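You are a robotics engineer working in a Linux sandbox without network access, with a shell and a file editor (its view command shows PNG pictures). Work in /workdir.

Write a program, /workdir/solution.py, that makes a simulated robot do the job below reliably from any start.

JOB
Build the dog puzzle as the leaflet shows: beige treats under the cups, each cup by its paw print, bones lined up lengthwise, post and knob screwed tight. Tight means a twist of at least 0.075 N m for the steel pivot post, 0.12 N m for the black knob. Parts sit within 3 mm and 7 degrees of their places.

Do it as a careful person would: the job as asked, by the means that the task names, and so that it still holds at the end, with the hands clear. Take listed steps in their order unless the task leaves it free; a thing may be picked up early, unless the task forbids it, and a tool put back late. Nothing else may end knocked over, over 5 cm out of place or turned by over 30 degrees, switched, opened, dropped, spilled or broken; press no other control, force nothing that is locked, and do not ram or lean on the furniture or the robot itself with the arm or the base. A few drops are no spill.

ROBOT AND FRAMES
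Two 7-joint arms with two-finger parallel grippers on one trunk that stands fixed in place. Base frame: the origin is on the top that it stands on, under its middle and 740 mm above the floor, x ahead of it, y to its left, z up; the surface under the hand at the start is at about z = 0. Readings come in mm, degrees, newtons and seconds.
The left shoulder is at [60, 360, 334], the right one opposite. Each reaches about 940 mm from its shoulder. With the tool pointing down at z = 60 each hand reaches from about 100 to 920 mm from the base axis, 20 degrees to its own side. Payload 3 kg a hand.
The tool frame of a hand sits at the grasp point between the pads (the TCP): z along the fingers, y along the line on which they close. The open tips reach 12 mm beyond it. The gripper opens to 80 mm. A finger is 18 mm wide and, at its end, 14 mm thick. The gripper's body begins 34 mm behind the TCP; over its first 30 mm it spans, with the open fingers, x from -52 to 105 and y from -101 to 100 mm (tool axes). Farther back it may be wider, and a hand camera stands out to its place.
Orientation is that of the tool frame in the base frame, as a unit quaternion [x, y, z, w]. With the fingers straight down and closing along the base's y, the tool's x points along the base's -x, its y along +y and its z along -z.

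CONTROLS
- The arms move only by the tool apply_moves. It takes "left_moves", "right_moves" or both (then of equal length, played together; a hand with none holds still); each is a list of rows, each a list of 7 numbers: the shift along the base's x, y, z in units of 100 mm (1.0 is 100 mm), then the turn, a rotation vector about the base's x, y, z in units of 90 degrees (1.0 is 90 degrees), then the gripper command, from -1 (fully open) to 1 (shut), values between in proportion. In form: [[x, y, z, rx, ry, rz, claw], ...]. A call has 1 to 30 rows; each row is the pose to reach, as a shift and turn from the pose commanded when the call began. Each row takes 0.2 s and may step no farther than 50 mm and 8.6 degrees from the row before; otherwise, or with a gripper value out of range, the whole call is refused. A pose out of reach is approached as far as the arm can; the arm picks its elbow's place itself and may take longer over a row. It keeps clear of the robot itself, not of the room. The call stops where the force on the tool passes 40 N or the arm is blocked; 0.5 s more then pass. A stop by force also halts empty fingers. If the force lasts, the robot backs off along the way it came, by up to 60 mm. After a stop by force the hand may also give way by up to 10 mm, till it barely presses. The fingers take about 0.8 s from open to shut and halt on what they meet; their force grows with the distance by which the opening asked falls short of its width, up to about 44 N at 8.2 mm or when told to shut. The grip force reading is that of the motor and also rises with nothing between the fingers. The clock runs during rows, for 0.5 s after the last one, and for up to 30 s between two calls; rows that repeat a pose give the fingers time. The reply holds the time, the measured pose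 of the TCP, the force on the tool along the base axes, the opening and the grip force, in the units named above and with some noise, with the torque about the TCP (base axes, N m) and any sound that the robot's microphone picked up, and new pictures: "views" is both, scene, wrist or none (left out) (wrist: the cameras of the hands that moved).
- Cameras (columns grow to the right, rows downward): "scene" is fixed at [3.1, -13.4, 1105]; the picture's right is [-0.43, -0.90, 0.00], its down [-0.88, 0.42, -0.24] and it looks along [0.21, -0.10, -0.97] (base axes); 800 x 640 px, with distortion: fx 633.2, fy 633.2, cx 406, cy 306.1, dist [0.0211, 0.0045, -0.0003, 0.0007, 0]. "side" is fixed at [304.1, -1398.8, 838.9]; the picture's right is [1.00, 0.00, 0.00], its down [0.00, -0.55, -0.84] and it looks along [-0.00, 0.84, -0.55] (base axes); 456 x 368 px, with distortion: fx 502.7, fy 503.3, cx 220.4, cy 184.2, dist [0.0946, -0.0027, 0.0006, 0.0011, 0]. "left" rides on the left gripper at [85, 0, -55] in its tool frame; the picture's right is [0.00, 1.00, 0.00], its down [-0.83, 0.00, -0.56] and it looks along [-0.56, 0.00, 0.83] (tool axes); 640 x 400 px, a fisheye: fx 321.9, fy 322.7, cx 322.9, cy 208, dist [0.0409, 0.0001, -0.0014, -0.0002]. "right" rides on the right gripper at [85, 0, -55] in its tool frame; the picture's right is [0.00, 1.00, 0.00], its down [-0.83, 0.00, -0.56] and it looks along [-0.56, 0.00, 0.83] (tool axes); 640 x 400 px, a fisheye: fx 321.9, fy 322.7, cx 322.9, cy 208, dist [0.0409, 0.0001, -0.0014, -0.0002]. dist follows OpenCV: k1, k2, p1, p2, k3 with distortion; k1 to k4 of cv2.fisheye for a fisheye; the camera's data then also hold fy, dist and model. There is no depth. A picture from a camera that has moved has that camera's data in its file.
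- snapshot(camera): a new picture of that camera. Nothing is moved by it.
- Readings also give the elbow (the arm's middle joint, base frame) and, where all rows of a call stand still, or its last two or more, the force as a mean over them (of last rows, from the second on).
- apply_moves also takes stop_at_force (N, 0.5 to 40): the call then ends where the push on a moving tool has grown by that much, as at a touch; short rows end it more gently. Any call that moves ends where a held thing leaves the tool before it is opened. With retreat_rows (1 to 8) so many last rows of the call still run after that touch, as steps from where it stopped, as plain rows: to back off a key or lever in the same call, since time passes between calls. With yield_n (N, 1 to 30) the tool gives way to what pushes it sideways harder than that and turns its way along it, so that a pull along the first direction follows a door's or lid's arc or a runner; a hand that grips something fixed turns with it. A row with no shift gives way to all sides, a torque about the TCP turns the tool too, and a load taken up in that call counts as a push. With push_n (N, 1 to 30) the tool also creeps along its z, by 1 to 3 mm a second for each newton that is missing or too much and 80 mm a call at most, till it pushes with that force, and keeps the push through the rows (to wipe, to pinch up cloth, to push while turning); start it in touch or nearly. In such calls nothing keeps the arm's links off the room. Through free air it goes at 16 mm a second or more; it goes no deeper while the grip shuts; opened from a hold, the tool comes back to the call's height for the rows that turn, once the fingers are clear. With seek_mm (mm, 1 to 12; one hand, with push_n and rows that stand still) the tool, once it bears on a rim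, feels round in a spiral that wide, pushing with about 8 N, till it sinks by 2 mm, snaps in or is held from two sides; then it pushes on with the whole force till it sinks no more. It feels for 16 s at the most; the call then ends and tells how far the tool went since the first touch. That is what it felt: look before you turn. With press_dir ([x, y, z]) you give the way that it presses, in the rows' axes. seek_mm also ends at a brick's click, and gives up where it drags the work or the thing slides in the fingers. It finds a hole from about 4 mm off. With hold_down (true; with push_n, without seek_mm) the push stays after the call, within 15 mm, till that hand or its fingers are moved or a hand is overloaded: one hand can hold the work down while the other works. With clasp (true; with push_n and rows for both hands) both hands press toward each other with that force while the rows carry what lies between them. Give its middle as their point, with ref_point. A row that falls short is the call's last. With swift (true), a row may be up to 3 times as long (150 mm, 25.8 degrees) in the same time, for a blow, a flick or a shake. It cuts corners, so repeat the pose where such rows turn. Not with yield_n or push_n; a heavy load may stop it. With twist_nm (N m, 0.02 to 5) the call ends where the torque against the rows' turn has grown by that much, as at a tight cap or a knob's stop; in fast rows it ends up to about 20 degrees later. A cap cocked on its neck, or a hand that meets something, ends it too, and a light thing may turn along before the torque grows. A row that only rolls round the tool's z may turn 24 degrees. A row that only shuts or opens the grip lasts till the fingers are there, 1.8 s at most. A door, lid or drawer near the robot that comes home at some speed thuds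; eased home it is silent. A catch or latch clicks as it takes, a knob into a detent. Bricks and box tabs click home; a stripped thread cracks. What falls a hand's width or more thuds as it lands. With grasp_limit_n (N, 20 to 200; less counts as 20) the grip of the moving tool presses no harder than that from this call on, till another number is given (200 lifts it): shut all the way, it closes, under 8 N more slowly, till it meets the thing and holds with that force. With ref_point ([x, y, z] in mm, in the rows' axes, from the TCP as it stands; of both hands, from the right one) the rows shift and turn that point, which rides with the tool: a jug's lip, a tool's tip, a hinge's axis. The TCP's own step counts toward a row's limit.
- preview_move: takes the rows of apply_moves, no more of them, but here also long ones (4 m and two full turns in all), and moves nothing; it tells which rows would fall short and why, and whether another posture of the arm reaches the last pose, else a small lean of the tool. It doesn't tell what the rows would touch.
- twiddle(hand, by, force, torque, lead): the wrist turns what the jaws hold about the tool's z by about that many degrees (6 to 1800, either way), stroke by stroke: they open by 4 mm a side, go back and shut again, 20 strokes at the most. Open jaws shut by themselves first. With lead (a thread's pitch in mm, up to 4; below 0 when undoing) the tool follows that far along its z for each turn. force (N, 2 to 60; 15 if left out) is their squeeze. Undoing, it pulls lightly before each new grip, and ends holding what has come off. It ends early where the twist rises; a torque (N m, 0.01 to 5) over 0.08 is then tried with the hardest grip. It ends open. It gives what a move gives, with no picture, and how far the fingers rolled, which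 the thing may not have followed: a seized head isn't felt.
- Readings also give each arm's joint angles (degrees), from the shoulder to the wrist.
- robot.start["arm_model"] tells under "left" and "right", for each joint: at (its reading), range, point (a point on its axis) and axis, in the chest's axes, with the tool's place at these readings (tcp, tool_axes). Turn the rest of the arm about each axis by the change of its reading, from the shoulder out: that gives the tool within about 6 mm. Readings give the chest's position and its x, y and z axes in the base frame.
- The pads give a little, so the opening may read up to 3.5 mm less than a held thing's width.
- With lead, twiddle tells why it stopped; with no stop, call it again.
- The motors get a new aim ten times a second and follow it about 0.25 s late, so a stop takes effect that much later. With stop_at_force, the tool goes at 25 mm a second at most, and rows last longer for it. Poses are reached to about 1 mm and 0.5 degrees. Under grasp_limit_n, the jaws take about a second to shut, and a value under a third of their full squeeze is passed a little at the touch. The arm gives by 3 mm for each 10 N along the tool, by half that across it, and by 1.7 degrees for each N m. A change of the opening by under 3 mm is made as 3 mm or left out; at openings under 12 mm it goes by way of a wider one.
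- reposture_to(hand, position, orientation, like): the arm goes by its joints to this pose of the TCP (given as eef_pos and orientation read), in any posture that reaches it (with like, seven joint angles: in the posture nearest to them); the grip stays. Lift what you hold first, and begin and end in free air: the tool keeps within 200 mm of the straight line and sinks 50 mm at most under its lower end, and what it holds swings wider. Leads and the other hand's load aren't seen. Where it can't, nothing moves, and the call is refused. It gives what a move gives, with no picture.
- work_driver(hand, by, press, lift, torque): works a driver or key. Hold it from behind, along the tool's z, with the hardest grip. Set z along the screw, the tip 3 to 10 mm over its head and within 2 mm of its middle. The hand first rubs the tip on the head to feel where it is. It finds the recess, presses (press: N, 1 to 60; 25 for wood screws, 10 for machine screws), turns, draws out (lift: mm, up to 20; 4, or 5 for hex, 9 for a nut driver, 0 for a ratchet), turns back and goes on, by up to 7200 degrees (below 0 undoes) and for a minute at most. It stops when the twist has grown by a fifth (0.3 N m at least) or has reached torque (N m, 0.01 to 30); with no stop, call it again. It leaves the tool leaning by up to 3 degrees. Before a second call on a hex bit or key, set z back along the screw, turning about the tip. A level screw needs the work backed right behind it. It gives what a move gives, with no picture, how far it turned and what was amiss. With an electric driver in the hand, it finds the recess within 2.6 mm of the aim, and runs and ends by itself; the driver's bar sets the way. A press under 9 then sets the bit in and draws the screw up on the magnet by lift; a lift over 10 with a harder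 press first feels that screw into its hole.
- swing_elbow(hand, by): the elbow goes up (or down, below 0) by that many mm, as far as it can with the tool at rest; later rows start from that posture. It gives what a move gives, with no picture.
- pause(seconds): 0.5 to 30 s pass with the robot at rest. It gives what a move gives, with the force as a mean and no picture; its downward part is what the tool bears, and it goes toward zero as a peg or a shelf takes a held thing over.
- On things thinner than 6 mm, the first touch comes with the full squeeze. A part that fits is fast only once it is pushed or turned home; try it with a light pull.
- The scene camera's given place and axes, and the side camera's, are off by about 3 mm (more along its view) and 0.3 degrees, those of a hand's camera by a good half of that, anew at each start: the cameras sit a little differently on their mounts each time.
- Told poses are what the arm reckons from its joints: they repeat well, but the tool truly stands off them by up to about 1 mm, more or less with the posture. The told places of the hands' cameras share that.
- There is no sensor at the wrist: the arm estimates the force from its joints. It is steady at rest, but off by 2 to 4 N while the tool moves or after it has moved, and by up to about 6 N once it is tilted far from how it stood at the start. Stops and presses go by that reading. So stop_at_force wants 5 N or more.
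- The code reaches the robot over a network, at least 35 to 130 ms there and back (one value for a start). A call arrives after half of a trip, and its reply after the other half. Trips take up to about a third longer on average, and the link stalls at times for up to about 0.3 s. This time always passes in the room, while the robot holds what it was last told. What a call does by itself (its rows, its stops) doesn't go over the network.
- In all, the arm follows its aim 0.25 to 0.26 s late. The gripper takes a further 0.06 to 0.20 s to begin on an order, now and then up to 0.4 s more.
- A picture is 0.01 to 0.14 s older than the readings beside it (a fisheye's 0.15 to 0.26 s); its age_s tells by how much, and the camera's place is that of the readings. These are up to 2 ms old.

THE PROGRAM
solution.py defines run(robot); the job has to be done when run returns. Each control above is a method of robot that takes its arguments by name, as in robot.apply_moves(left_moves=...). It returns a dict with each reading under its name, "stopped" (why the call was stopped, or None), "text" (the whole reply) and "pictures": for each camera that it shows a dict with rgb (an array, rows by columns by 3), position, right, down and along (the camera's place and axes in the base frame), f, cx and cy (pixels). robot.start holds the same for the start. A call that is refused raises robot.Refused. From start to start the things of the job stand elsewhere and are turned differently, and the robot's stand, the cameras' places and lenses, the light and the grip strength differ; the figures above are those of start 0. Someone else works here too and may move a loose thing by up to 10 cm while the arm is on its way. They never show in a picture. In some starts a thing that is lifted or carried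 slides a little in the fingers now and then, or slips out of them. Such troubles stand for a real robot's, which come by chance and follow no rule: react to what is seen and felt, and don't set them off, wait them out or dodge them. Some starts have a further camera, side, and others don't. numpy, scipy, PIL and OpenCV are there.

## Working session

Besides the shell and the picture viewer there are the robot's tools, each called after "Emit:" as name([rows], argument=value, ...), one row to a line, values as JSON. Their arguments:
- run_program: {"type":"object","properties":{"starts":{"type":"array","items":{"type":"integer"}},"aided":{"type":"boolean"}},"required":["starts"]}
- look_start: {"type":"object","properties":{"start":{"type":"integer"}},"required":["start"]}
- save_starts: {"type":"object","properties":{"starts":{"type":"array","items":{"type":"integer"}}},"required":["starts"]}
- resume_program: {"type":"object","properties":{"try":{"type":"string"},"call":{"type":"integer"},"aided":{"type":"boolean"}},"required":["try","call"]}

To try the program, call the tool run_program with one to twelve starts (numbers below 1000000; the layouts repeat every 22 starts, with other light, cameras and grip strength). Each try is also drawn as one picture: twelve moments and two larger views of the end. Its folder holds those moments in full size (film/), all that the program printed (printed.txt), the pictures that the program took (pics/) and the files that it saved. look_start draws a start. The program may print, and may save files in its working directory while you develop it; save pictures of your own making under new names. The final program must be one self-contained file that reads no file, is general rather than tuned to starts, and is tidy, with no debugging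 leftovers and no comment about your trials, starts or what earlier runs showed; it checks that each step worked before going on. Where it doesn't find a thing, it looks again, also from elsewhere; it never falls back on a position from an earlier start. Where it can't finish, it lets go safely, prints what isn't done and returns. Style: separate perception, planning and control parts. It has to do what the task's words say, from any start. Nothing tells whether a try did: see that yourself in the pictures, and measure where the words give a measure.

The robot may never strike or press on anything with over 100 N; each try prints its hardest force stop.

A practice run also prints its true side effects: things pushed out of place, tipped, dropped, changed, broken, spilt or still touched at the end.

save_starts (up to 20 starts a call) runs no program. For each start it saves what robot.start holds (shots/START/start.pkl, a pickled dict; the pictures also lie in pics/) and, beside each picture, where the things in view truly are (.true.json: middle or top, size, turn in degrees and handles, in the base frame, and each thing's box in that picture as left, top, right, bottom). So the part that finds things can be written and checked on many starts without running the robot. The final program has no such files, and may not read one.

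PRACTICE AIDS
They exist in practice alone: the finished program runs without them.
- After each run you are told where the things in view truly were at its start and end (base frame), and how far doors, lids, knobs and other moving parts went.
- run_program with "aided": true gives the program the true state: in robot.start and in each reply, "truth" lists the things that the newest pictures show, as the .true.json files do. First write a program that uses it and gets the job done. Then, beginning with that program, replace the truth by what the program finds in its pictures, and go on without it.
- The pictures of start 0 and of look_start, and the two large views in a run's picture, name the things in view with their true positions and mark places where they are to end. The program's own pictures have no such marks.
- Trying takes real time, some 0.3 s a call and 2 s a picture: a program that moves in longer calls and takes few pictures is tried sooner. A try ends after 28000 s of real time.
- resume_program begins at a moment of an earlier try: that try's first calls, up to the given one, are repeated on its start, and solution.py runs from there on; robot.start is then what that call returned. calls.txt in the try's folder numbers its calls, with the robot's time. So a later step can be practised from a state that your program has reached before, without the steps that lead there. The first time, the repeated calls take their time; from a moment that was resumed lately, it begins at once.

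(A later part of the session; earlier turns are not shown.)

```bash
cd /workdir; cat final.sh; cat mk.sh; wc -l src/*; cat dev/endpos4.py; ls runs | tail -5
```

```text
#!/bin/sh
# builds the tidy solution.py: the sources without their note(...) lines, and no harness
cd /workdir && cat src/a_parts.py src/b_see.py src/c_kin.py src/d_plan.py src/e_control.py src/f_job.py | grep -v '^ *note(' > solution.py
python3 dev/lint.py solution.py && wc -l solution.py && md5sum solution.py
#!/bin/sh
# ./mk.sh [TRY STEP [LAST_STEP]]  (resume from a checkpoint)
cd /workdir && cat src/a_parts.py src/b_see.py src/c_kin.py src/d_plan.py src/e_control.py src/f_job.py > tmp/core.py && cat tmp/core.py dev/harness.py > solution.py
if [ -n "$1" ]; then echo "RESUME = ('$1', $2, ${3:-99})" >> solution.py; grep "STEP $2 " runs/$1/log.txt; else echo "RESUME = None" >> solution.py; fi
python3 -c "import solution" && wc -l tmp/core.py
   327 src/a_parts.py
   578 src/b_see.py
   183 src/c_kin.py
   559 src/d_plan.py
   214 src/e_control.py
   559 src/f_job.py
  2420 total
"""Aided runs: signed offsets of the brown treats in their pockets, just after they were put in and at the end."""
import pickle,glob,sys,re,numpy as np,collections
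z=lambda t:complex(*t['centre'][:2])
S=collections.defaultdict(list)
for f in sorted(glob.glob('runs/0[3-9]*_start*/rec.pkl')):
    r=pickle.load(open(f,'rb')); log=open(f.replace('rec.pkl','log.txt')).read()
    steps=[(int(a),int(b)) for a,b in re.findall(r'#(\d+) t\d+ STEP (\d+)',log)]
    if len(steps)<19: continue
    D=collections.defaultdict(list)
    for n,(nm,kw,rep) in enumerate(r):
        T=(rep.get('truth') if isinstance(rep,dict) else None) or []
        st=max([s for c,s in steps if c<n],default=-1)
        for t in T:
            if 'brown' not in t['name'] or t['centre'][2]<50 or t['tilt']>5: continue
            h=t['centre'][2]; k='low' if h<65 else 'high'
            if abs(h-dict(low=56.5,high=77.5)[k])>1.6: continue
            base=[b for b in T if dict(low='orange',high='teal')[k] in b['name']]; board=[b for b in T if 'board' in b['name']]
            if not base or not board: continue
            out=[]
            for b in (base[0],board[0]):
                u=np.exp(1j*np.radians(b['yaw'])); p=(z(t)-z(b))/u; out.append(p*np.sign(p.real)-51)
            if abs(out[0])<6: D[k,z(t).imag>z(base[0]).imag,st].append(out)
    for (k,j,st),v in D.items(): S[k,j,st].append(np.mean(v,0))
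for key,v in sorted(S.items()):
    v=np.array(v)
    if key[2] in (12,13,15,16,18) and len(v)>8:
        print(key,len(v),'bone: mean',v[:,0].mean().round(2),'sd',v[:,0].real.std().round(2),v[:,0].imag.std().round(2),'range',v[:,0].real.min().round(1),v[:,0].real.max().round(1),
          '| board: mean',v[:,1].mean().round(2),np.percentile(abs(v[:,1]),[50,90,100]).round(1))
100_start1139
100_start1140
100_start1141
100_start1142
100_start1143
```

```bash
cd /workdir; cat src/a_parts.py; grep -n "treat" src/f_job.py | head -60
```

```text
"""Build the dog puzzle of the leaflet with a two-armed robot.

The file has five parts: geometry and the catalogue of parts, perception,
planning, control, and the job itself.  Lengths are in mm, angles in degrees,
and a pose is a 4 x 4 matrix in the robot's base frame.
"""
import contextlib
import copy
import itertools
from dataclasses import dataclass, field, replace

import cv2
import numpy as np
from scipy.spatial.transform import Rotation

# =============================================================================
# Geometry and the catalogue of parts
# =============================================================================

UP = np.array([0.0, 0.0, 1.0])


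def frame(place=(0, 0, 0), turn=(0, 0, 0)):
    """The pose with this origin and this rotation vector."""
    pose = np.eye(4)
    pose[:3, :3] = Rotation.from_rotvec(np.asarray(turn, float), degrees=True).as_matrix()
    pose[:3, 3] = place
    return pose


def upright(place, yaw=0.0):
    return frame(place, (0, 0, yaw))


def shifted(pose, by):
    """The pose moved along the base's axes."""
    return frame(by) @ pose


def carry(pose, points):
    """Points given in the axes of a pose, in the axes that the pose is given in."""
    return np.asarray(points, float) @ pose[:3, :3].T + pose[:3, 3]


def raised(pose, by):
    return shifted(pose, by * UP)


def inverse(pose):
    return np.linalg.inv(pose)


def origin(pose):
    return pose[..., :3, 3]


def yaw_of(pose):
    return np.degrees(np.arctan2(pose[1, 0], pose[0, 0]))


def motion(pose, other):
    """The shift and the rotation vector, in the base's axes, that lead from one pose to the other."""
    return origin(other) - origin(pose), Rotation.from_matrix(other[:3, :3] @ pose[:3, :3].T).as_rotvec(degrees=True)


def between(pose, other, share):
    shift, turn = motion(pose, other)
    return frame(origin(pose) + share * shift, share * turn) @ frame(-origin(pose)) @ pose


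def stepped(start, poses, step, turn):
    """The way from the start through the poses, in steps of at most this many mm and degrees."""
    way = []
    for pose in poses:
        shift, twist = motion(start, pose)
        count = int(np.ceil(max(length(shift) / step, length(twist) / turn, 0.1)))
        way += [between(start, pose, (k + 1) / count) for k in range(count)]
        start = pose
    return way


def wrapped(angle, period=360.0):
    return (angle + period / 2) % period - period / 2


def length(vectors):
    return np.linalg.norm(vectors, axis=-1)


def unit(vectors):
    return vectors / (length(vectors)[..., None] + 1e-12)


def apart(pose, other):
    """The level distance between two poses."""
    return length(origin(pose)[..., :2] - origin(other)[..., :2])


def lattice(*axes):
    """All combinations of the values on these axes, one to a row."""
    return np.stack(np.meshgrid(*axes, indexing="ij"), -1).reshape(-1, len(axes)).astype(float)


def oval(middle, half_x, half_y, count):
    angle = np.linspace(0, 2 * np.pi, count, endpoint=False)
    return np.add(middle, np.stack([half_x * np.cos(angle), half_y * np.sin(angle)], 1))


def circle(radius, count=32, middle=(0, 0)):
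    return oval(middle, radius, radius, count)


def evened(loop, spacing):
    """A closed outline, evenly sampled."""
    loop = np.vstack([loop, loop[:1]])
    run = np.r_[0, np.cumsum(length(np.diff(loop, axis=0)))]
    at = np.linspace(0, run[-1], int(run[-1] / spacing), endpoint=False)
    return np.stack([np.interp(at, run, loop[:, 0]), np.interp(at, run, loop[:, 1])], 1)


def mirrored(quarter):
    """The closed outline of which this is the quarter from +x round to +y."""
    half = np.vstack([quarter, np.multiply(quarter, (-1, 1))[::-1]])
    return np.vstack([half, -half])


def lifted(loop, z):
    return np.c_[loop, np.full(len(loop), float(z))]


def traced(loop, z):
    """The points of a level loop, with its direction at each of them."""
    return np.c_[lifted(loop, z), lifted(unit(np.roll(loop, -1, 0) - np.roll(loop, 1, 0)), 0)]


def placed_lines(pose, lines):
    return np.c_[carry(pose, lines[:, :3]), lines[:, 3:] @ pose[:3, :3].T]


class Shape:
    """A solid that stands on its origin.  It knows its outline from above and its visible edges."""

    def __init__(self, outline, height, holes, period):
        self.outline, self.height, self.period = outline, height, period
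        self.radius = length(outline).max()
        self.box = np.array([(*outline.min(0), 0), (*outline.max(0), height)])
        step = max(3.0, self.radius / 9)
        axis = np.arange(-np.ceil(self.radius / step), np.ceil(self.radius / step) + 1) * step
        cells = lattice(axis, axis)
        depth = self.depth(cells)
        for middle, radius in holes:
            depth = np.minimum(depth, length(cells - middle) - radius)
        outward = traced(outline, 0)[:, [4, 3]] * (1, -1)
        self.face = cells[depth > 1]
        self.halo = np.vstack([outline + gap * outward for gap in (4, 7)])[::1 + len(outline) // 50]

    def depth(self, points):
        """How far inside the outline these points lie; below 0 outside."""
        loop = self.outline.astype(np.float32)
        return np.array([cv2.pointPolygonTest(loop, (float(x), float(y)), True) for x, y in points[:, :2]])


class Turned(Shape):
    """A solid of revolution: (radius, z) from its foot up, the bore in its top and the socket in its foot."""

    def __init__(self, profile, bore=0.0, socket=0.0):
        self.profile = np.array(profile, float)
        radii, heights = self.profile.T
        super().__init__(circle(radii.max()), heights[-1], [((0, 0), bore)] if bore else [], 0)
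        self.bore, self.socket, self.level = bore, socket, heights[radii == radii.max()].mean()
        self.rims = np.vstack([traced(circle(r, 40), z) for r, z in self.profile]
                              + [traced(circle(r, 24), z) for r, z in ((bore, self.height), (socket, 0)) if r])
        levels = np.union1d(heights, np.arange(0, self.height, 8.0))
        self.skin = np.vstack([lifted(circle(self.radius_at(z), 16), z) for z in levels])
        self.rings = np.array([lifted(circle(r, 24), z) for r, z in self.profile])

    def radius_at(self, z):
        return np.interp(z, self.profile[:, 1], self.profile[:, 0], left=0, right=0)

    def edges(self, eye):
        """Points and directions of the rims and flanks that show from this place."""
        lines = [self.rims]
        bearing, distance = np.arctan2(eye[1], eye[0]), length(eye[:2]) + 1e-6
        for (r0, z0), (r1, z1) in zip(self.profile[:-1], self.profile[1:]):
            graze = (r0 + (r1 - r0) / (z1 - z0) * (eye[2] - z0)) / distance
            if abs(graze) < 1:
                count = max(2, int((z1 - z0) / 3))
                share = (np.arange(count)[:, None] + 0.5) / count
                for angle in (bearing - np.arccos(graze), bearing + np.arccos(graze)):
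                    low, high = (np.array([r * np.cos(angle), r * np.sin(angle), z]) for r, z in ((r0, z0), (r1, z1)))
                    lines.append(np.c_[low + share * (high - low), np.tile(unit(high - low), (count, 1))])
        lines = np.vstack(lines)
        sight = lines[:, None, :3] + unit(eye - lines[:, :3])[:, None] * np.arange(0.5, 50, 0.8)[:, None]
        return lines[~(length(sight[..., :2]) < self.radius_at(sight[..., 2]) - 0.15).any(1)]


class Toppled(Shape):
    """A solid of revolution that has tipped over toward -x, and how far up its axis the fingers take it."""

    def __init__(self, solid, tilt, held_at):
        tipped = frame(turn=(0, -tilt, 0))
        low, high = (extreme(carry(tipped, solid.skin), 0) for extreme in (np.min, np.max))
        self.solid, self.held_at = solid, held_at
        self.inner = shifted(tipped, (-(low[0] + high[0]) / 2, 0, -low[2]))
        self.skin, self.rings = carry(self.inner, solid.skin), carry(self.inner, solid.rings)
        self.level, self.handle, self.bore = (high[2] - low[2]) / 2, carry(self.inner, held_at * UP)[0], solid.socket
        outline = evened(cv2.convexHull(np.float32(self.skin[:, :2]))[:, 0], 3.0)
        ends_alike = not np.ptp(solid.profile[:, 0])
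        super().__init__(outline, high[2] - low[2], [], 0 if tilt == 180 else 180 if ends_alike else 360)

    def edges(self, eye):
        return placed_lines(self.inner, self.solid.edges(carry(inverse(self.inner), eye)))


class Slab(Shape):
    """A flat part: a quarter of its outline, its thickness, and the holes and prints on its top."""

    def __init__(self, quarter, height, holes=(), prints=(), period=180):
        super().__init__(evened(mirrored(quarter), max(3.0, np.max(quarter) / 24)), height, holes, period)
        self.level = height
        self.foot = traced(self.outline, 0)
        self.rings = np.array([lifted(self.outline, z) for z in (0, height)])
        loops = [self.outline, *(circle(radius, 32, middle) for middle, radius in holes), *prints]
        self.top = np.vstack([traced(loop, height) for loop in loops])
        cells = lattice(*(np.arange(-size // 10, size // 10 + 1) * 10 for size in self.outline.max(0)))
        self.skin = np.vstack([lifted(self.outline[::2], z) for z in (0, height / 2)]
                              + [lifted(self.outline, height), lifted(cells[self.depth(cells) > 3], height)])

    def edges(self, eye):
        outward = self.foot[:, [4, 3]] * (1, -1)
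        facing = (unit(eye - self.foot[:, :3])[:, :2] * outward).sum(1) > 0.2
        return np.vstack([self.top, self.foot[facing][::3]])


@dataclass(frozen=True)
class Tint:
    """The ranges of a surface's hue, saturation and brightness; the last is counted from the table's."""
    hue: tuple                  # None for a shade of grey
    saturation: tuple
    light: tuple = (-3, 3)
    pale: bool = False          # whether sunlight bleaches it to white


@dataclass(frozen=True, eq=False)
class Kind:
    """A sort of part: its looks, how many there are, and how it is held."""
    name: str
    shape: Shape
    tint: Tint
    count: int = 1
    grip_width: float = 0.0     # between the pads
    tip_height: float = 0.0     # of the finger tips over the part's foot
    brittle: bool = False       # whether a full grip breaks it
    standing: "Kind" = None     # what a toppled part is when it has been stood up

    def toppled(self, tilt, held_at):
        return replace(self, shape=Toppled(self.shape, tilt, held_at), tip_height=2.0, standing=self)


BOARD_TOP = 30.0
WELLS = lattice((-122, 122), (-42, 42))
PAWS = lattice((-78, 78), (-58, 58))
PAW_PAD = np.array([0, -5.2])
PAW_TOES = ((-10.2, 2.2), (-3.8, 7.5), (3.8, 7.5), (10.2, 2.2))
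PAW_PRINTS = ([oval(paw + PAW_PAD, 6.9, 5.7, 16) for paw in PAWS]
              + [oval(paw + toe, 2.6, 3.6, 8) for paw in PAWS for toe in PAW_TOES])
POCKETS = np.array([(-51.0, 0.0), (51.0, 0.0)])

BOARD_QUARTER = [(162, 0), *(circle(14, 24, (148, 68))[:7]), (0, 82)]
BOARD_HOLES = [((0, 0), 4.0), *((well, 25.5) for well in WELLS)]
BONE_QUARTER = [(72.5, 0), (75, 12), (75.5, 19), (74, 23), (70, 26), (62, 28.5), (52, 29), (20, 17), (0, 17)]
BONE_BORE = ((0, 0), 6.5)
LOBE, LOBE_WIDTH = 57.0, 55.0       # where a bone is widest
WALL_WIDTHS = {0: 11.0, 42: 19.0, -42: 19.0, 90: 16.0, -90: 16.0}       # of a pocket's wall, by the bearing from its middle
WALL_INSIDE, WALL_TIP_HEIGHT = 13.2, 9.0

BARE_BOARD = Slab(BOARD_QUARTER, BOARD_TOP, BOARD_HOLES)
PRINTED_BOARD = Slab(BOARD_QUARTER, BOARD_TOP, BOARD_HOLES, PAW_PRINTS)
TREAT = Turned([(10.9, 0), (12.4, 1.7), (12.4, 12.3), (10.2, 14.5)])
CUP = Turned([(25, 0), (25, 15.8), (22, 24.2), (11, 31.7), (11, 48), (8, 51.3)])
TREAT_BONE = Slab(BONE_QUARTER, 20, [BONE_BORE, *((pocket, 16.0) for pocket in POCKETS)])

WOOD = Tint((57, 77), (0.15, 0.8), (-0.7, 3), True)
BOARD = Kind("board", BARE_BOARD, WOOD)
BLOCK = Kind("post's block", Slab([(25, 0), (25, 25), (0, 25)], 34.5, period=90), WOOD)
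POST = Kind("post", Turned([(4, 0), (4, 11.9), (6, 13.6), (6, 98.2), (4, 99.8), (4, 108.3)]), WOOD, 1, 12, 67)
BEIGE = Kind("beige treat", TREAT, Tint((62, 83), (0.25, 0.9), (-0.45, 3), True), 4, 25, 4, brittle=True)
BROWN = Kind("brown treat", TREAT, Tint((34, 57), (0.25, 0.75), (-1.9, 0.4)), 4, 25, 4, brittle=True)
CUPS = (Kind("red cup", CUP, Tint((23, 41), (0.64, 2.5)), 1, 22, 33),
        Kind("yellow cup", CUP, Tint((73, 90), (0.64, 2.5)), 1, 22, 33),
        Kind("green cup", CUP, Tint((120, 160), (0.28, 1.5)), 1, 22, 33),
        Kind("blue cup", CUP, Tint((232, 256), (0.52, 2.0)), 1, 22, 33))
SPACER = Kind("spacer", Turned([(16, 0), (16, 14)], 6.3, 6.3), Tint(None, (-1, 0.18), (-0.6, 3), True), 1, 32, 3)
COLLAR = Kind("collar", Turned([(12, 0), (12, 14)], 6.3, 6.3), Tint((62, 92), (0.33, 1.6), (-2.2, 2)), 1, 24, 3)
KNOB = Kind("knob", Turned([(16.6, 0), (16.6, 21.3), (11.7, 29)], 0, 4.5), Tint(None, (-1, 0.2), (-2.5, 0.1)), 1, 33, 4)
ORANGE = Kind("orange bone", TREAT_BONE, Tint((50, 78), (0.5, 1.6), (-0.7, 3), True), 1, 34, 5)
TEAL = Kind("teal bone", TREAT_BONE, Tint((195, 220), (0.2, 1.5), (-0.7, 3)), 1, 34, 8)
WHITE = Kind("white bone", Slab(BONE_QUARTER, 14, [BONE_BORE]), Tint(None, (-1, 0.25), (0.3, 3), True), 1, 34, 3)
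LOOSE_KINDS = (ORANGE, TEAL, WHITE, BLOCK, *CUPS, BEIGE, BROWN, SPACER, COLLAR, KNOB)
SMALL_KINDS = (BEIGE, BROWN, SPACER, COLLAR)        # these fit under a cup
TOPPLED = {**{cup: [cup.toppled(115, 41)] for cup in CUPS},
           **{kind: [kind.toppled(90, 7)] for kind in SMALL_KINDS},
           KNOB: [KNOB.toppled(tilt, 12) for tilt in (90, 127, 180)]}

POST_SHAFT = Turned([(6, 28.3), *POST.shape.profile[3:]])       # what shows of it above its block
TREAT_TOP = Turned(TREAT.profile[-2:])                          # what shows of it in its seat
POST_IN_BLOCK = 6.2     # the height of its lower end
POST_TOP = 126.5        # when it is screwed in
THREAD_PITCH = 1.25


@dataclass(eq=False)
class Part:
    """One part, where it was last seen, and how convincingly."""
    kind: Kind
    pose: np.ndarray
    score: float = 1.0

    @property
    def skin(self):
        return carry(self.pose, self.kind.shape.skin)

    @property
    def askew(self):
        return self.pose[2, 2] < 0.9999
```

```bash
cd /workdir; cat src/f_job.py
```

```text
# =============================================================================
# The job
# =============================================================================

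LOWEST_OVER_POST = POST_TOP - 44        # for the finger tips, before the palm comes near the post
SURVEY_PLACES = np.array([[(400, 230, 420), (400, -230, 420)], [(530, 310, 400), (530, -300, 400)]], float)
ATTEMPTS = 6


@dataclass
class Seat:
    """A place in the puzzle.  Its heights are those of the part's foot over the table."""
    kind: Kind
    base: Kind          # the board, or the bone with the pocket
    spot: tuple         # in the base's axes
    entry: float        # where the part could first touch something
    release: float      # where it is let go
    rest: float         # where it comes to lie
    torque: float = 0.0

    def pose(self, z, base_pose):
        top = self.base.shape.height
        return upright(carry(base_pose, (*self.spot, top)) + (z - base_pose[2, 3] - top) * UP, yaw_of(base_pose))


def leaflet_steps(cups):
    """The seats in the leaflet's order."""
    def over_post(kind, rest):
        return Seat(kind, BOARD, (0, 0), POST_TOP, max(rest, LOWEST_OVER_POST - kind.tip_height), rest)

    def pockets(bone, top):
        return [Seat(BROWN, bone, pocket, top, top + 2.3 - BROWN.tip_height, top - 16) for pocket in POCKETS]

    return [*(Seat(BEIGE, BOARD, well, BOARD_TOP, BOARD_TOP + 1.5 - BEIGE.tip_height, 14.5) for well in WELLS),
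            *(Seat(cup, BOARD, well, BOARD_TOP, 23, 23) for well, cup in zip(WELLS, cups)),
            Seat(POST, BOARD, (0, 0), BOARD_TOP, 21.8, 18.1, torque=0.14),
            over_post(SPACER, 30.5),
            over_post(ORANGE, 45), *pockets(ORANGE, 65),
            over_post(TEAL, 66), *pockets(TEAL, 86),
            over_post(WHITE, 87.5),
            over_post(COLLAR, 102),
            Seat(KNOB, BOARD, (0, 0), POST_TOP, 125.5, 118.2, torque=0.2)]


@dataclass
class Load:
    """A part in a hand, with its pose in the tool's axes and the place where it can be put aside."""
    kind: Kind
    arm: Arm
    grip: Grip
    hold: np.ndarray
    aside: Station

    @property
    def part(self):
        return Part(self.kind, self.hold)

    def tool_for(self, pose):
        """The tool's pose that brings the part to this pose, with the hand headed as it is now."""
        turn = heading(self.arm.aim) - heading(pose @ inverse(self.hold))
        return pose @ upright((0, 0, 0), 180 * np.round(turn / 180) if self.kind.shape.period else turn) @ inverse(self.hold)


class Builder:
    """Finds the parts and fits them, one after the other."""

    def __init__(self, robot):
        self.body = Body(robot)
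        self.arms = self.body.arms
        self.world = self.planner = self.cups = self.load = self.setback = self.dropped = None
        self.searches = 0

    # --- Looking over the table ----------------------------------------------

    def look_from(self, places, pitch=-34):
        """Both hands' views from these places high over the table, where the cameras point straight down."""
        stopped = self.body.play({arm: arm.way([tool_pose(place, 0, pitch)]) for arm, place in zip(self.arms, places)}, True)
        if stopped:
            raise Setback(f"the arms were stopped: {stopped}")
        return [arm.last_view() for arm in self.arms]

    def survey(self, attempt):
        """Find the board, its paw prints and the loose parts."""
        self.body.play({arm: arm.way([shifted(arm.aim, (-20, 0, max(0, 420 - arm.aim[2, 3])))]) for arm in self.arms})
        aside = lifted(circle(40 * bool(attempt), ATTEMPTS), 0)[attempt]
        views = [view for places in SURVEY_PLACES for view in self.look_from(places + aside)]
        boards = [part for view in views for part in sight(view, BOARD)]
        if not boards:
            raise Setback("the board isn't in sight")
        board = max(boards, key=lambda part: part.score).pose
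        self.world = World(board, *find_surroundings(views, board))
        self.planner = Planner(self.world, self.arms)
        for arm in self.arms:
            arm.swing([arm.parked_posture], PARKED[arm.side])
        close_views = []
        for k, arm in enumerate(self.arms):
            close_views += self.calibrate_camera(arm)
            for view in views[k::2]:
                view.remount(arm.mount)
        self.cups = read_paws(close_views, self.world.board.pose)
        for view in views:
            self.world.observe(view)

    def calibrate_camera(self, arm):
        """Look at the board with the wrist at three turns; that tells how the camera truly sits."""
        shoulder = arm.kinematics.shoulder[:2]
        outward = origin(self.world.board.pose)[:2] - shoulder
        place = shoulder + unit(outward) * np.clip(length(outward), 350, 700)
        bearing = np.degrees(np.arctan2(outward[1], outward[0])) + (45 if arm.side == "right" else -45)
        views = []
        for turn in (-110, 0, 110):
            self.travel(arm, tool_pose((*place, 230), bearing + turn))
            views.append(arm.look())
        fit = calibrate(views, self.world.board.pose)
        note("calib", arm.side, views[0].mount, fit.support, origin(fit.pose), yaw_of(fit.pose))
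        if fit.support < 0.6:
            raise Setback("the board isn't where it seemed to be")
        arm.mount = views[0].mount
        self.world.move(self.world.board, fit.pose)
        return views

    def past_load(self, view):
        return view.without([carry(self.load.arm.pose, self.load.part.skin)] if self.load else [])

    def look_at(self, spot, height):
        """A view of a spot on the table in a list, which is empty if no arm can get over it."""
        for arm, stance in self.planner.lookouts(spot, height):
            self.travel(arm, stance.tool, stance.posture)
            return [self.past_load(arm.look())]
        return []

    def inspect(self, pose):
        """Yields views of a place in the puzzle: one from high over it, then a closer one."""
        for height in (170, 110):
            yield from self.look_at(origin(pose)[:2], pose[2, 3] + height)

    def locate(self, view, base):
        """Measure the board, or a bone on it, in a close view."""
        fit = self.world.measure(view, base)
        note("base", base.kind.name, origin(fit.pose) - origin(base.pose), yaw_of(fit.pose) - yaw_of(base.pose), fit.support, fit.shown)
        if fit.support < 0.55:
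            raise Displaced(f"the {base.kind.name} isn't where it was")
        self.world.move(base, fit.pose)
        return fit.pose

    def search(self, enough=lambda: False):
        """Look over the table, from where the hand is outward, and each time from slightly different places."""
        hand = origin(min((arm.pose for arm in self.arms), key=lambda pose: pose[2, 3]))[:2]
        self.searches += 1
        spots = lattice((170, 400, 600), self.world.board.pose[1, 3] + np.arange(-500, 501, 250)) + circle(50, 3)[self.searches % 3]
        for spot in [hand, *sorted(spots, key=lambda spot: length(spot - hand))]:
            for view in self.look_at(spot, 240):
                self.world.observe(view, around(frame((*spot, 0)), 300))
            note("search", spot, bool(enough()))
            if enough():
                return

    def find(self, kind):
        """The loose parts of a kind.  If none is known, the table is searched."""
        if not self.world.best(kind):
            self.world.miss(kind)
            self.search(lambda: self.world.best(kind))
        if not self.world.best(kind):
            raise Setback(f"no {kind.name} is in sight")
        return self.world.best(kind)

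    # --- Getting about -------------------------------------------------------

    def travel(self, arm, goal, posture=None, ignoring=()):
        """Bring a hand to a pose, with the other arm parked.  Where the robot declines a way, a wider one is tried."""
        for other in self.arms:
            if other is not arm and not other.parked and goal is not PARKED[arm.side]:
                self.park(other)
        posture = arm.kinematics.solve(goal[None])[0] if posture is None else posture
        load = self.load.part if self.load and self.load.arm is arm else None
        for detour in (0, 50, 110, 200):
            route = plan_route(arm, arm.joints, posture, self.planner.obstacles(*ignoring), arm.width, load, detour)
            if route is None:
                break
            with contextlib.suppress(Declined):
                return arm.swing(route, goal)
        raise Setback(f"the {arm.side} arm has no clear way")

    def hover(self, arm, stance):
        """Bring a hand over its stance.  A stance that it can't get to isn't planned again."""
        try:
            self.travel(arm, raised(stance.tool, HOVER), stance.posture)
        except Setback as setback:
            self.planner.failed += [(arm, stance.tool)] * (not isinstance(setback, Dropped))
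            raise

    def descend(self, arm, goal, via, look=False):
        """Bring a hovering hand down to a pose, where nothing should be in the way."""
        if arm.feel(via, goal, step=5, force=9, look=look):
            self.planner.failed.append((arm, goal))
            raise Setback(f"the {arm.side} hand was held up on its way down")

    def park(self, arm):
        self.travel(arm, PARKED[arm.side], arm.parked_posture)

    # --- Taking a part -------------------------------------------------------

    def approach(self, target):
        """Bring a hand over the next part to take, till a close look finds it where it was expected."""
        for _ in range(10):
            errand = self.planner.errand(self.find(target.kind), target)
            expected, arm, pick = errand.part, errand.transfer.arm, errand.transfer.pick
            note("plan", expected.kind.name, origin(expected.pose), arm.side, errand.transfer.cost, heading(pick.tool), errand.transfer.grip, pick.posture, heading(errand.transfer.place.tool), "direct" if errand.station is target else origin(errand.station.pose))
            self.hover(arm, pick)
            arm.opening = Station(expected.kind, expected.pose).opening(errand.transfer.grip)
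            view = arm.look()
            part = self.world.look_for(view, expected)
            if part is None or part.kind is not expected.kind:
                continue
            grasp = self.regrasp(pick.tool, expected.pose, part)
            note("seen", origin(part.pose), part.score, apart(part.pose, expected.pose), part is expected)
            shift, turn = map(length, motion(grasp, pick.tool))
            if shift > 10 or turn > 25 or self.planner.obstacles(part).room([grasp], arm.opening, station=part)[0] < 2:
                continue
            if arm.can_reach(grasp):
                errand.part, pick.tool = part, grasp
                return errand, view
            self.planner.failed.append((arm, grasp))
        raise Setback(f"the {target.kind.name} doesn't stay put")

    @staticmethod
    def regrasp(grasp, old_pose, part):
        """The same grasp on the part where it is now."""
        period, turn = part.kind.shape.period, yaw_of(old_pose) - yaw_of(part.pose)
        return part.pose @ upright((0, 0, 0), period * np.round(turn / period) if period else turn) @ inverse(old_pose) @ grasp

    def take(self, errand, view):
        """Grip the part under the hand and lift it."""
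        part, arm, grip, grasp = errand.part, errand.transfer.arm, errand.transfer.grip, errand.transfer.pick.tool
        kind, shape = part.kind, POST_SHAFT if part.kind is POST else part.kind.shape
        self.descend(arm, grasp, shifted(grasp, (kind.shape.height - kind.tip_height + 20) * part.pose[:3, 2]), look=True)
        close = arm.last_view().without([other.skin for other in self.world.parts() if apart(other.pose, part.pose) > 15])
        pose = align([view, close], shape, part.pose, [3] * 6 if part.askew else (3, 3, 0.7, 0, 0, 3 if shape.period else 0)).pose
        last = check_fit([close], shape, pose)
        note("bottom", origin(pose), last.support, last.shown, carry(inverse(arm.pose), origin(pose)))
        if last.support < (0.2 if kind.standing else 0.35) and last.shown > 0.3:
            self.planner.failed.append((arm, grasp))
            raise Setback(f"the {kind.name} isn't between the fingers")
        hold = grip.settled(kind, inverse(arm.pose) @ pose)
        arm.grasp(grip.width, kind.brittle)
        note("grip", arm.width, arm.reading("finger_force"))
        if not arm.holds(grip.width - 5, grip.width + (4 if grip.wall else 2)):
            self.planner.failed.append((arm, grasp))
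            raise Setback(f"the fingers missed the {kind.name}")
        self.world.take(part)
        out = self.planner.way_out(part)
        aside = errand.station if errand.staging else Station(kind, shifted(part.pose, out), 5.0)
        self.load = Load(kind, arm, grip.closed, hold, aside)
        if out.any():
            arm.feel(raised(arm.aim, 2), shifted(arm.aim, out + 2 * UP), step=4, force=12)
        arm.go(raised(arm.aim, 30), step=10)
        view = arm.go(raised(arm.aim, HOVER - 30), step=25, look=bool(shape.period))
        if view:
            self.check_load(view)

    def drag(self, errand):
        """Press the shut fingers on the part under them, and draw it to its station."""
        part, arm, tool = errand.part, errand.transfer.arm, errand.transfer.pick.tool
        self.descend(arm, raised(tool, 3), raised(tool, 20))
        self.planner.failed.append((arm, tool))
        if arm.feel(raised(arm.aim, -8 - 0.3 * part.kind.shape.height), force=9):
            pressing = raised(arm.aim, -2)
            arm.feel(pressing, shifted(pressing, origin(errand.station.pose) - origin(part.pose)), step=4, force=18)
            note("drag", origin(arm.pose) - origin(pressing), pressing[2, 3] - tool[2, 3], arm.reading("wrist_force"))
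            part.pose = shifted(part.pose, (origin(arm.pose) - origin(pressing)) * (1, 1, 0))
        self.world.look_for(arm.go(raised(arm.aim, HOVER), step=15, look=True), part)

    def check_load(self, view):
        """See whether the load is still between the fingers, and how it is held now."""
        load = self.load
        arm, kind = load.arm, load.kind
        if not arm.holds(0.7 * load.grip.width - 5):
            raise Dropped(f"the {kind.name} is no longer between the fingers")
        fit = measure_held(view, kind, arm.pose, load.hold)
        note("held", *motion(np.eye(4), inverse(arm.pose @ load.hold) @ fit.pose), fit.support, fit.shown, arm.width)
        if fit.support > 0.4:
            load.hold = inverse(arm.pose) @ fit.pose

    # --- Setting a part down -------------------------------------------------

    def bring(self, station, stance=None):
        """Carry the load over a station and see how it is held now.  Returns the view from there."""
        arm, grip = self.load.arm, self.load.grip
        self.hover(arm, stance or self.planner.stance([arm], station, grip, self.load.part)[1])
        view = arm.look()
        self.check_load(view)
        return self.past_load(view)

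    def reach_for(self, pose):
        """The tool's pose that brings the load to this pose, if the hand can get there from where it hovers."""
        arm, kind, tool = self.load.arm, self.load.kind, self.load.tool_for(pose)
        if length(motion(arm.aim, tool)[1]) > 8 + 10 * bool(kind.shape.period):
            raise Setback(f"the {kind.name} hangs askew")
        if not arm.can_reach(tool):
            self.planner.failed.append((arm, tool))
            raise Setback(f"the place for the {kind.name} is out of reach from here")
        return tool

    def lower(self, bottom, depth, by_touch):
        """Lower the hand to a pose.  Over the last part of that way, the depth, its load may be caught; it then feels for the way in."""
        arm, leeway = self.load.arm, np.clip(depth / 2, 3.5, 8)
        self.descend(arm, raised(bottom, depth + 9), raised(bottom, depth + 22))
        for attempt in range(5):
            arm.feel(raised(arm.aim, bottom[2, 3] - arm.pose[2, 3] - 3 * by_touch))
            left = arm.pose[2, 3] - bottom[2, 3]
            note("lower", bool(self.body.readings["stopped"]), left, origin(arm.pose) - origin(bottom), arm.reading("wrist_force"))
            if left < leeway or not depth:
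                return
            if attempt and arm.seek(4, 8):
                leeway = 11
            note("seek", origin(arm.pose) - origin(bottom))
        raise Setback(f"the {self.load.kind.name} doesn't go in")

    def let_go(self, arm):
        """Open the fingers, lift the hand clear and look."""
        self.load = None
        arm.set_fingers(arm.width + 11)
        arm.go(raised(arm.aim, 30), step=12)
        return arm.go(raised(arm.aim, HOVER - 30), step=25, look=True)

    def put_aside(self):
        """Stand the load on the table, or the post in its block."""
        load, (station, stance) = self.load, self.planner.resting_place(self.load)
        arm, pose = load.arm, station.pose
        self.bring(station, stance)
        if load.kind is POST:
            self.lower(load.tool_for(pose), BLOCK.shape.height - POST_IN_BLOCK, True)
        else:
            skin = carry(arm.aim, load.part.skin)
            self.lower(shifted(arm.aim, origin(pose) - skin.min(0) - np.ptp(skin, axis=0) * (0.5, 0.5, 0)), 0, True)
        part = Part(station.kind, pose)
        self.world.put_back(part)
        self.world.look_for(self.let_go(arm), part)

    def rake(self, errand):
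        """Put the cup in the hand over a small part, and slide both out into the open."""
        arm, expected = self.load.arm, errand.quarry
        views = self.look_at(origin(expected.pose)[:2], 190) if self.load.grip.pitch < 0 else []      # leaning back, the cup hides it
        self.world.forget(expected)
        try:
            views.append(self.bring(errand.station, errand.transfer.place))
        finally:
            self.world.put_back(expected)
        part = self.world.look_for(views[0], expected)
        if part in (None, expected) or apart(part.pose, expected.pose) > 9:
            return
        path = [shifted(pose, self.planner.nook(part) - self.planner.nook(expected)) for pose in errand.path]
        first, above, *tools = np.array(path) @ inverse(path[0]) @ self.reach_for(path[0])
        note("rake", origin(part.pose), part.score, origin(first), origin(tools[-1]), tilt_of(path[0]))
        if not all(arm.can_reach(tool) for tool in tools):
            self.planner.failed.append((arm, first))
            raise Setback(f"the cup can't get over the {part.kind.name} from here")
        self.descend(arm, above, first)
        arm.feel(tools[0])
        if arm.pose[2, 3] - tools[0][2, 3] > 5:
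            raise Setback(f"the cup doesn't go over the {part.kind.name}")
        arm.feel(*tools[1:], step=4, force=12)
        end = origin(arm.pose @ self.load.hold)
        part.pose = upright((end - 8 * unit(end - origin(path[-2]))) * (1, 1, 0))
        self.world.look_for(self.past_load(arm.go(raised(arm.aim, HOVER), step=15, look=True)), part)

    def screw(self, seat):
        """Screw the part that stands started in its thread down tight, with an upright hand.  Returns that hand's arm."""
        kind, board, arm = seat.kind, self.world.board, self.load and self.load.arm
        station, grip = Station(kind, seat.pose(seat.release, board.pose)), Grip(kind.grip_width, 0)
        if not arm or arm.aim[2, 3] - station.tools(grip)[0, 2, 3] > 9 or abs(pitch_of(arm.aim)) > 4 or screwing_cost(arm.joints) > 12:
            if arm:
                self.let_go(arm)
            arm, stance = self.planner.stance(self.arms, station, grip, extra=lambda stance: screwing_cost(stance.posture))
            self.hover(arm, stance)
            arm.opening = station.opening(grip)
            self.locate(arm.look(), board)
            tool = tool_pose((*origin(board.pose)[:2], stance.tool[2, 3]), heading(stance.tool))
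            self.descend(arm, tool, raised(tool, kind.shape.height - kind.tip_height + 20))
        else:
            self.load = None
            arm.set_fingers(kind.grip_width + 8)
            arm.go(tool_pose((*origin(board.pose)[:2], arm.aim[2, 3]), heading(arm.aim)), step=5)
        to_go = 360 * (seat.release - seat.rest) / THREAD_PITCH
        for _ in range(10):
            tight, turned = arm.twiddle(720, seat.torque)
            note("twiddle", tight, turned, self.body.readings["stopped"], origin(arm.pose), heading(arm.pose), arm.joints)
            to_go -= turned
            if tight and (to_go < 90 or turned < 30):       # an early stop counts only if it stays put
                return arm
        raise Setback(f"the {kind.name} doesn't come tight")

    def turn_bone(self, bone, turn):
        """Take a bone on the post by one end, and turn it.  Returns the arm, which still holds it."""
        station, grip = Station(bone.kind, bone.pose), Grip(LOBE_WIDTH, 12, -LOBE)
        arm, stance = self.planner.stance(self.arms, station, grip)
        self.hover(arm, stance)
        arm.opening = station.opening(grip)
        self.descend(arm, stance.tool, raised(stance.tool, 35))
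        arm.grasp(grip.width, False)
        hold = inverse(bone.pose) @ stance.tool
        arm.feel(*(bone.pose @ upright((0, 0, 0), share * turn) @ hold for share in np.linspace(0, 1, 9)[1:]), force=15)
        return arm

    def seated(self, seat, part, view):
        """Whether a view shows a part in its seat."""
        pose = seat.pose(seat.rest, self.locate(view, self.world.built(seat.base)))
        fit = measure_seated(view, seat.kind, pose)
        note("rest", seat.kind.name, origin(fit.pose) - origin(pose), yaw_of(fit.pose) - yaw_of(pose), fit.support, fit.shown)
        if fit.support < 0.3 or apart(fit.pose, pose) > 5:
            return False
        self.world.move(part, fit.pose)
        return True

    # --- The leaflet's steps -------------------------------------------------

    def target(self, seat):
        return Station(seat.kind, seat.pose(seat.release, self.world.built(seat.base).pose), 4.0)

    def fetch(self, seat):
        """Get a part for a seat into a hand that can bring it there."""
        for _ in range(6):
            if self.load:
                self.put_aside()
            errand, view = self.approach(self.target(seat))
            if errand.dragging:
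                self.drag(errand)
                continue
            self.take(errand, view)
            if errand.quarry:
                self.rake(errand)
            elif not errand.staging:
                return
        raise Setback(f"the {seat.kind.name} can't be brought to its place")

    def fallen_in(self, seat):
        """Whether the part has slipped from the fingers near its seat, and has fallen into it."""
        pose = seat.pose(seat.release if seat.torque else seat.rest, self.world.built(seat.base).pose)
        near = self.dropped and self.dropped.kind is seat.kind and apart(self.dropped.pose, pose) < 130
        there = near and any(lies_at(view, seat.kind, pose) for view in self.inspect(pose))
        self.dropped = None
        return there

    def put_in(self, seat, regrip):
        """Bring a part into its seat.  Returns the arm that still holds it, or None if it has fallen in."""
        kind = seat.kind
        if self.fallen_in(seat):
            return None
        if regrip or not self.load or self.load.kind is not kind:
            self.fetch(seat)
        target = self.target(seat)
        pose = seat.pose(seat.release, self.locate(self.bring(target), self.world.built(seat.base)))
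        if apart(pose, target.pose) > 7:
            raise Setback(f"the place for the {kind.name} has moved")
        bottom = self.reach_for(pose)
        by_touch = seat.release <= seat.rest or seat.torque > 0
        if not by_touch:        # the finger tips must stop short of what is under them, however deep the part hangs
            bottom[2, 3] = seat.release + kind.tip_height + tip_drop(pitch_of(bottom))
        self.lower(bottom, seat.entry - seat.release, by_touch)
        return self.load.arm

    def recover(self, setback):
        """After a setback, lift the working hand clear and see how things lie now."""
        for arm in self.arms:
            if self.world and not arm.parked:
                if not self.load:
                    arm.set_fingers(min(max(arm.width + 10, arm.opening), FULL_OPENING))
                rises = np.linspace(np.clip(200 - arm.aim[2, 3], 0, 120), 0, 7)
                rise = next((rise for rise in rises if arm.leeway_at(raised(arm.aim, rise)) > 2), 0)
                self.body.play({arm: arm.way([raised(arm.aim, rise)], 20)})
                self.world.observe(self.past_load(arm.look()), around(arm.pose, 250))
        if isinstance(setback, Displaced):
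            for view in self.look_at(origin(self.world.board.pose)[:2], 320):
                self.world.observe(view, around(self.world.board.pose, 350))
        if isinstance(setback, Unreachable):
            self.planner.failed.clear()
            self.world.doubt(self.world.loose)
            self.search()

    @contextlib.contextmanager
    def watching(self):
        """Report a setback, and note whether it has cost the load."""
        try:
            yield
        except Setback as setback:
            print(setback)
            self.setback = setback
            if isinstance(setback, Dropped) and self.load:
                self.world.miss(self.load.aside.kind)
                self.load, self.dropped = None, Part(self.load.aside.kind, self.load.arm.pose)

    def persist(self, step):
        """Do a step, which is told the number of the attempt, and try it again after a setback."""
        for attempt in range(ATTEMPTS):
            with self.watching():
                return step(attempt)
            with self.watching():
                self.recover(self.setback)
        raise Setback("too many setbacks")

    def confirm(self, seat, part, arm):
        """Let a part go and tell whether it lies in its seat.  If a doubt is left, it is looked at from above."""
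        with contextlib.suppress(Setback):
            if arm and self.seated(seat, part, self.let_go(arm)):
                return True
        return self.persist(lambda attempt: any(self.seated(seat, part, view) for view in self.inspect(part.pose)))

    def line_up(self, seat, bone):
        """See to it that a bone on the post lies along the board."""
        for _ in range(3):
            turn = wrapped(yaw_of(self.world.board.pose) - yaw_of(bone.pose), 180)
            if abs(turn) < 4:
                return
            self.confirm(seat, bone, self.persist(lambda attempt: self.turn_bone(bone, turn)))
        raise Setback(f"the {bone.kind.name} doesn't stay in line")

    def fit(self, seat):
        """Do one step of the leaflet, and do it again if the part isn't in its seat afterwards."""
        for _ in range(3):
            arm = self.persist(lambda attempt: self.put_in(seat, attempt % 3 == 2))
            part = Part(seat.kind, seat.pose(seat.rest, self.world.built(seat.base).pose))
            self.world.fit(part)
            if seat.torque:
                arm = self.persist(lambda attempt: self.screw(seat))
            if self.confirm(seat, part, arm):
                return self.line_up(seat, part) if seat.kind.shape.period else None
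            print(f"the {seat.kind.name} isn't in its seat")
            self.world.fitted.remove(part)
            self.world.miss(seat.kind)
        raise Setback(f"the {seat.kind.name} doesn't stay in its seat")

    def withdraw(self):
        """Put down what is held, if need be on whatever is under it, and bring both hands clear."""
        with contextlib.suppress(Setback):
            self.persist(lambda attempt: self.load and self.put_aside())
        with contextlib.suppress(Setback):
            if self.load:
                arm = self.load.arm
                arm.feel(raised(arm.aim, -arm.aim[2, 3]))
                self.let_go(arm)
        for arm in sorted(self.arms, key=lambda arm: arm.parked):
            with contextlib.suppress(Setback):
                self.persist(lambda attempt: self.world and self.park(arm))

    def build(self):
        seats = leaflet_steps(CUPS)
        try:
            self.persist(self.survey)
            seats = leaflet_steps(self.cups)
            while seats:
                self.fit(seats[0])
                seats.pop(0)
        except Setback:
            print("Not done:", ", ".join(seat.kind.name for seat in seats))
        self.withdraw()


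def run(robot):
    Builder(robot).build()
```

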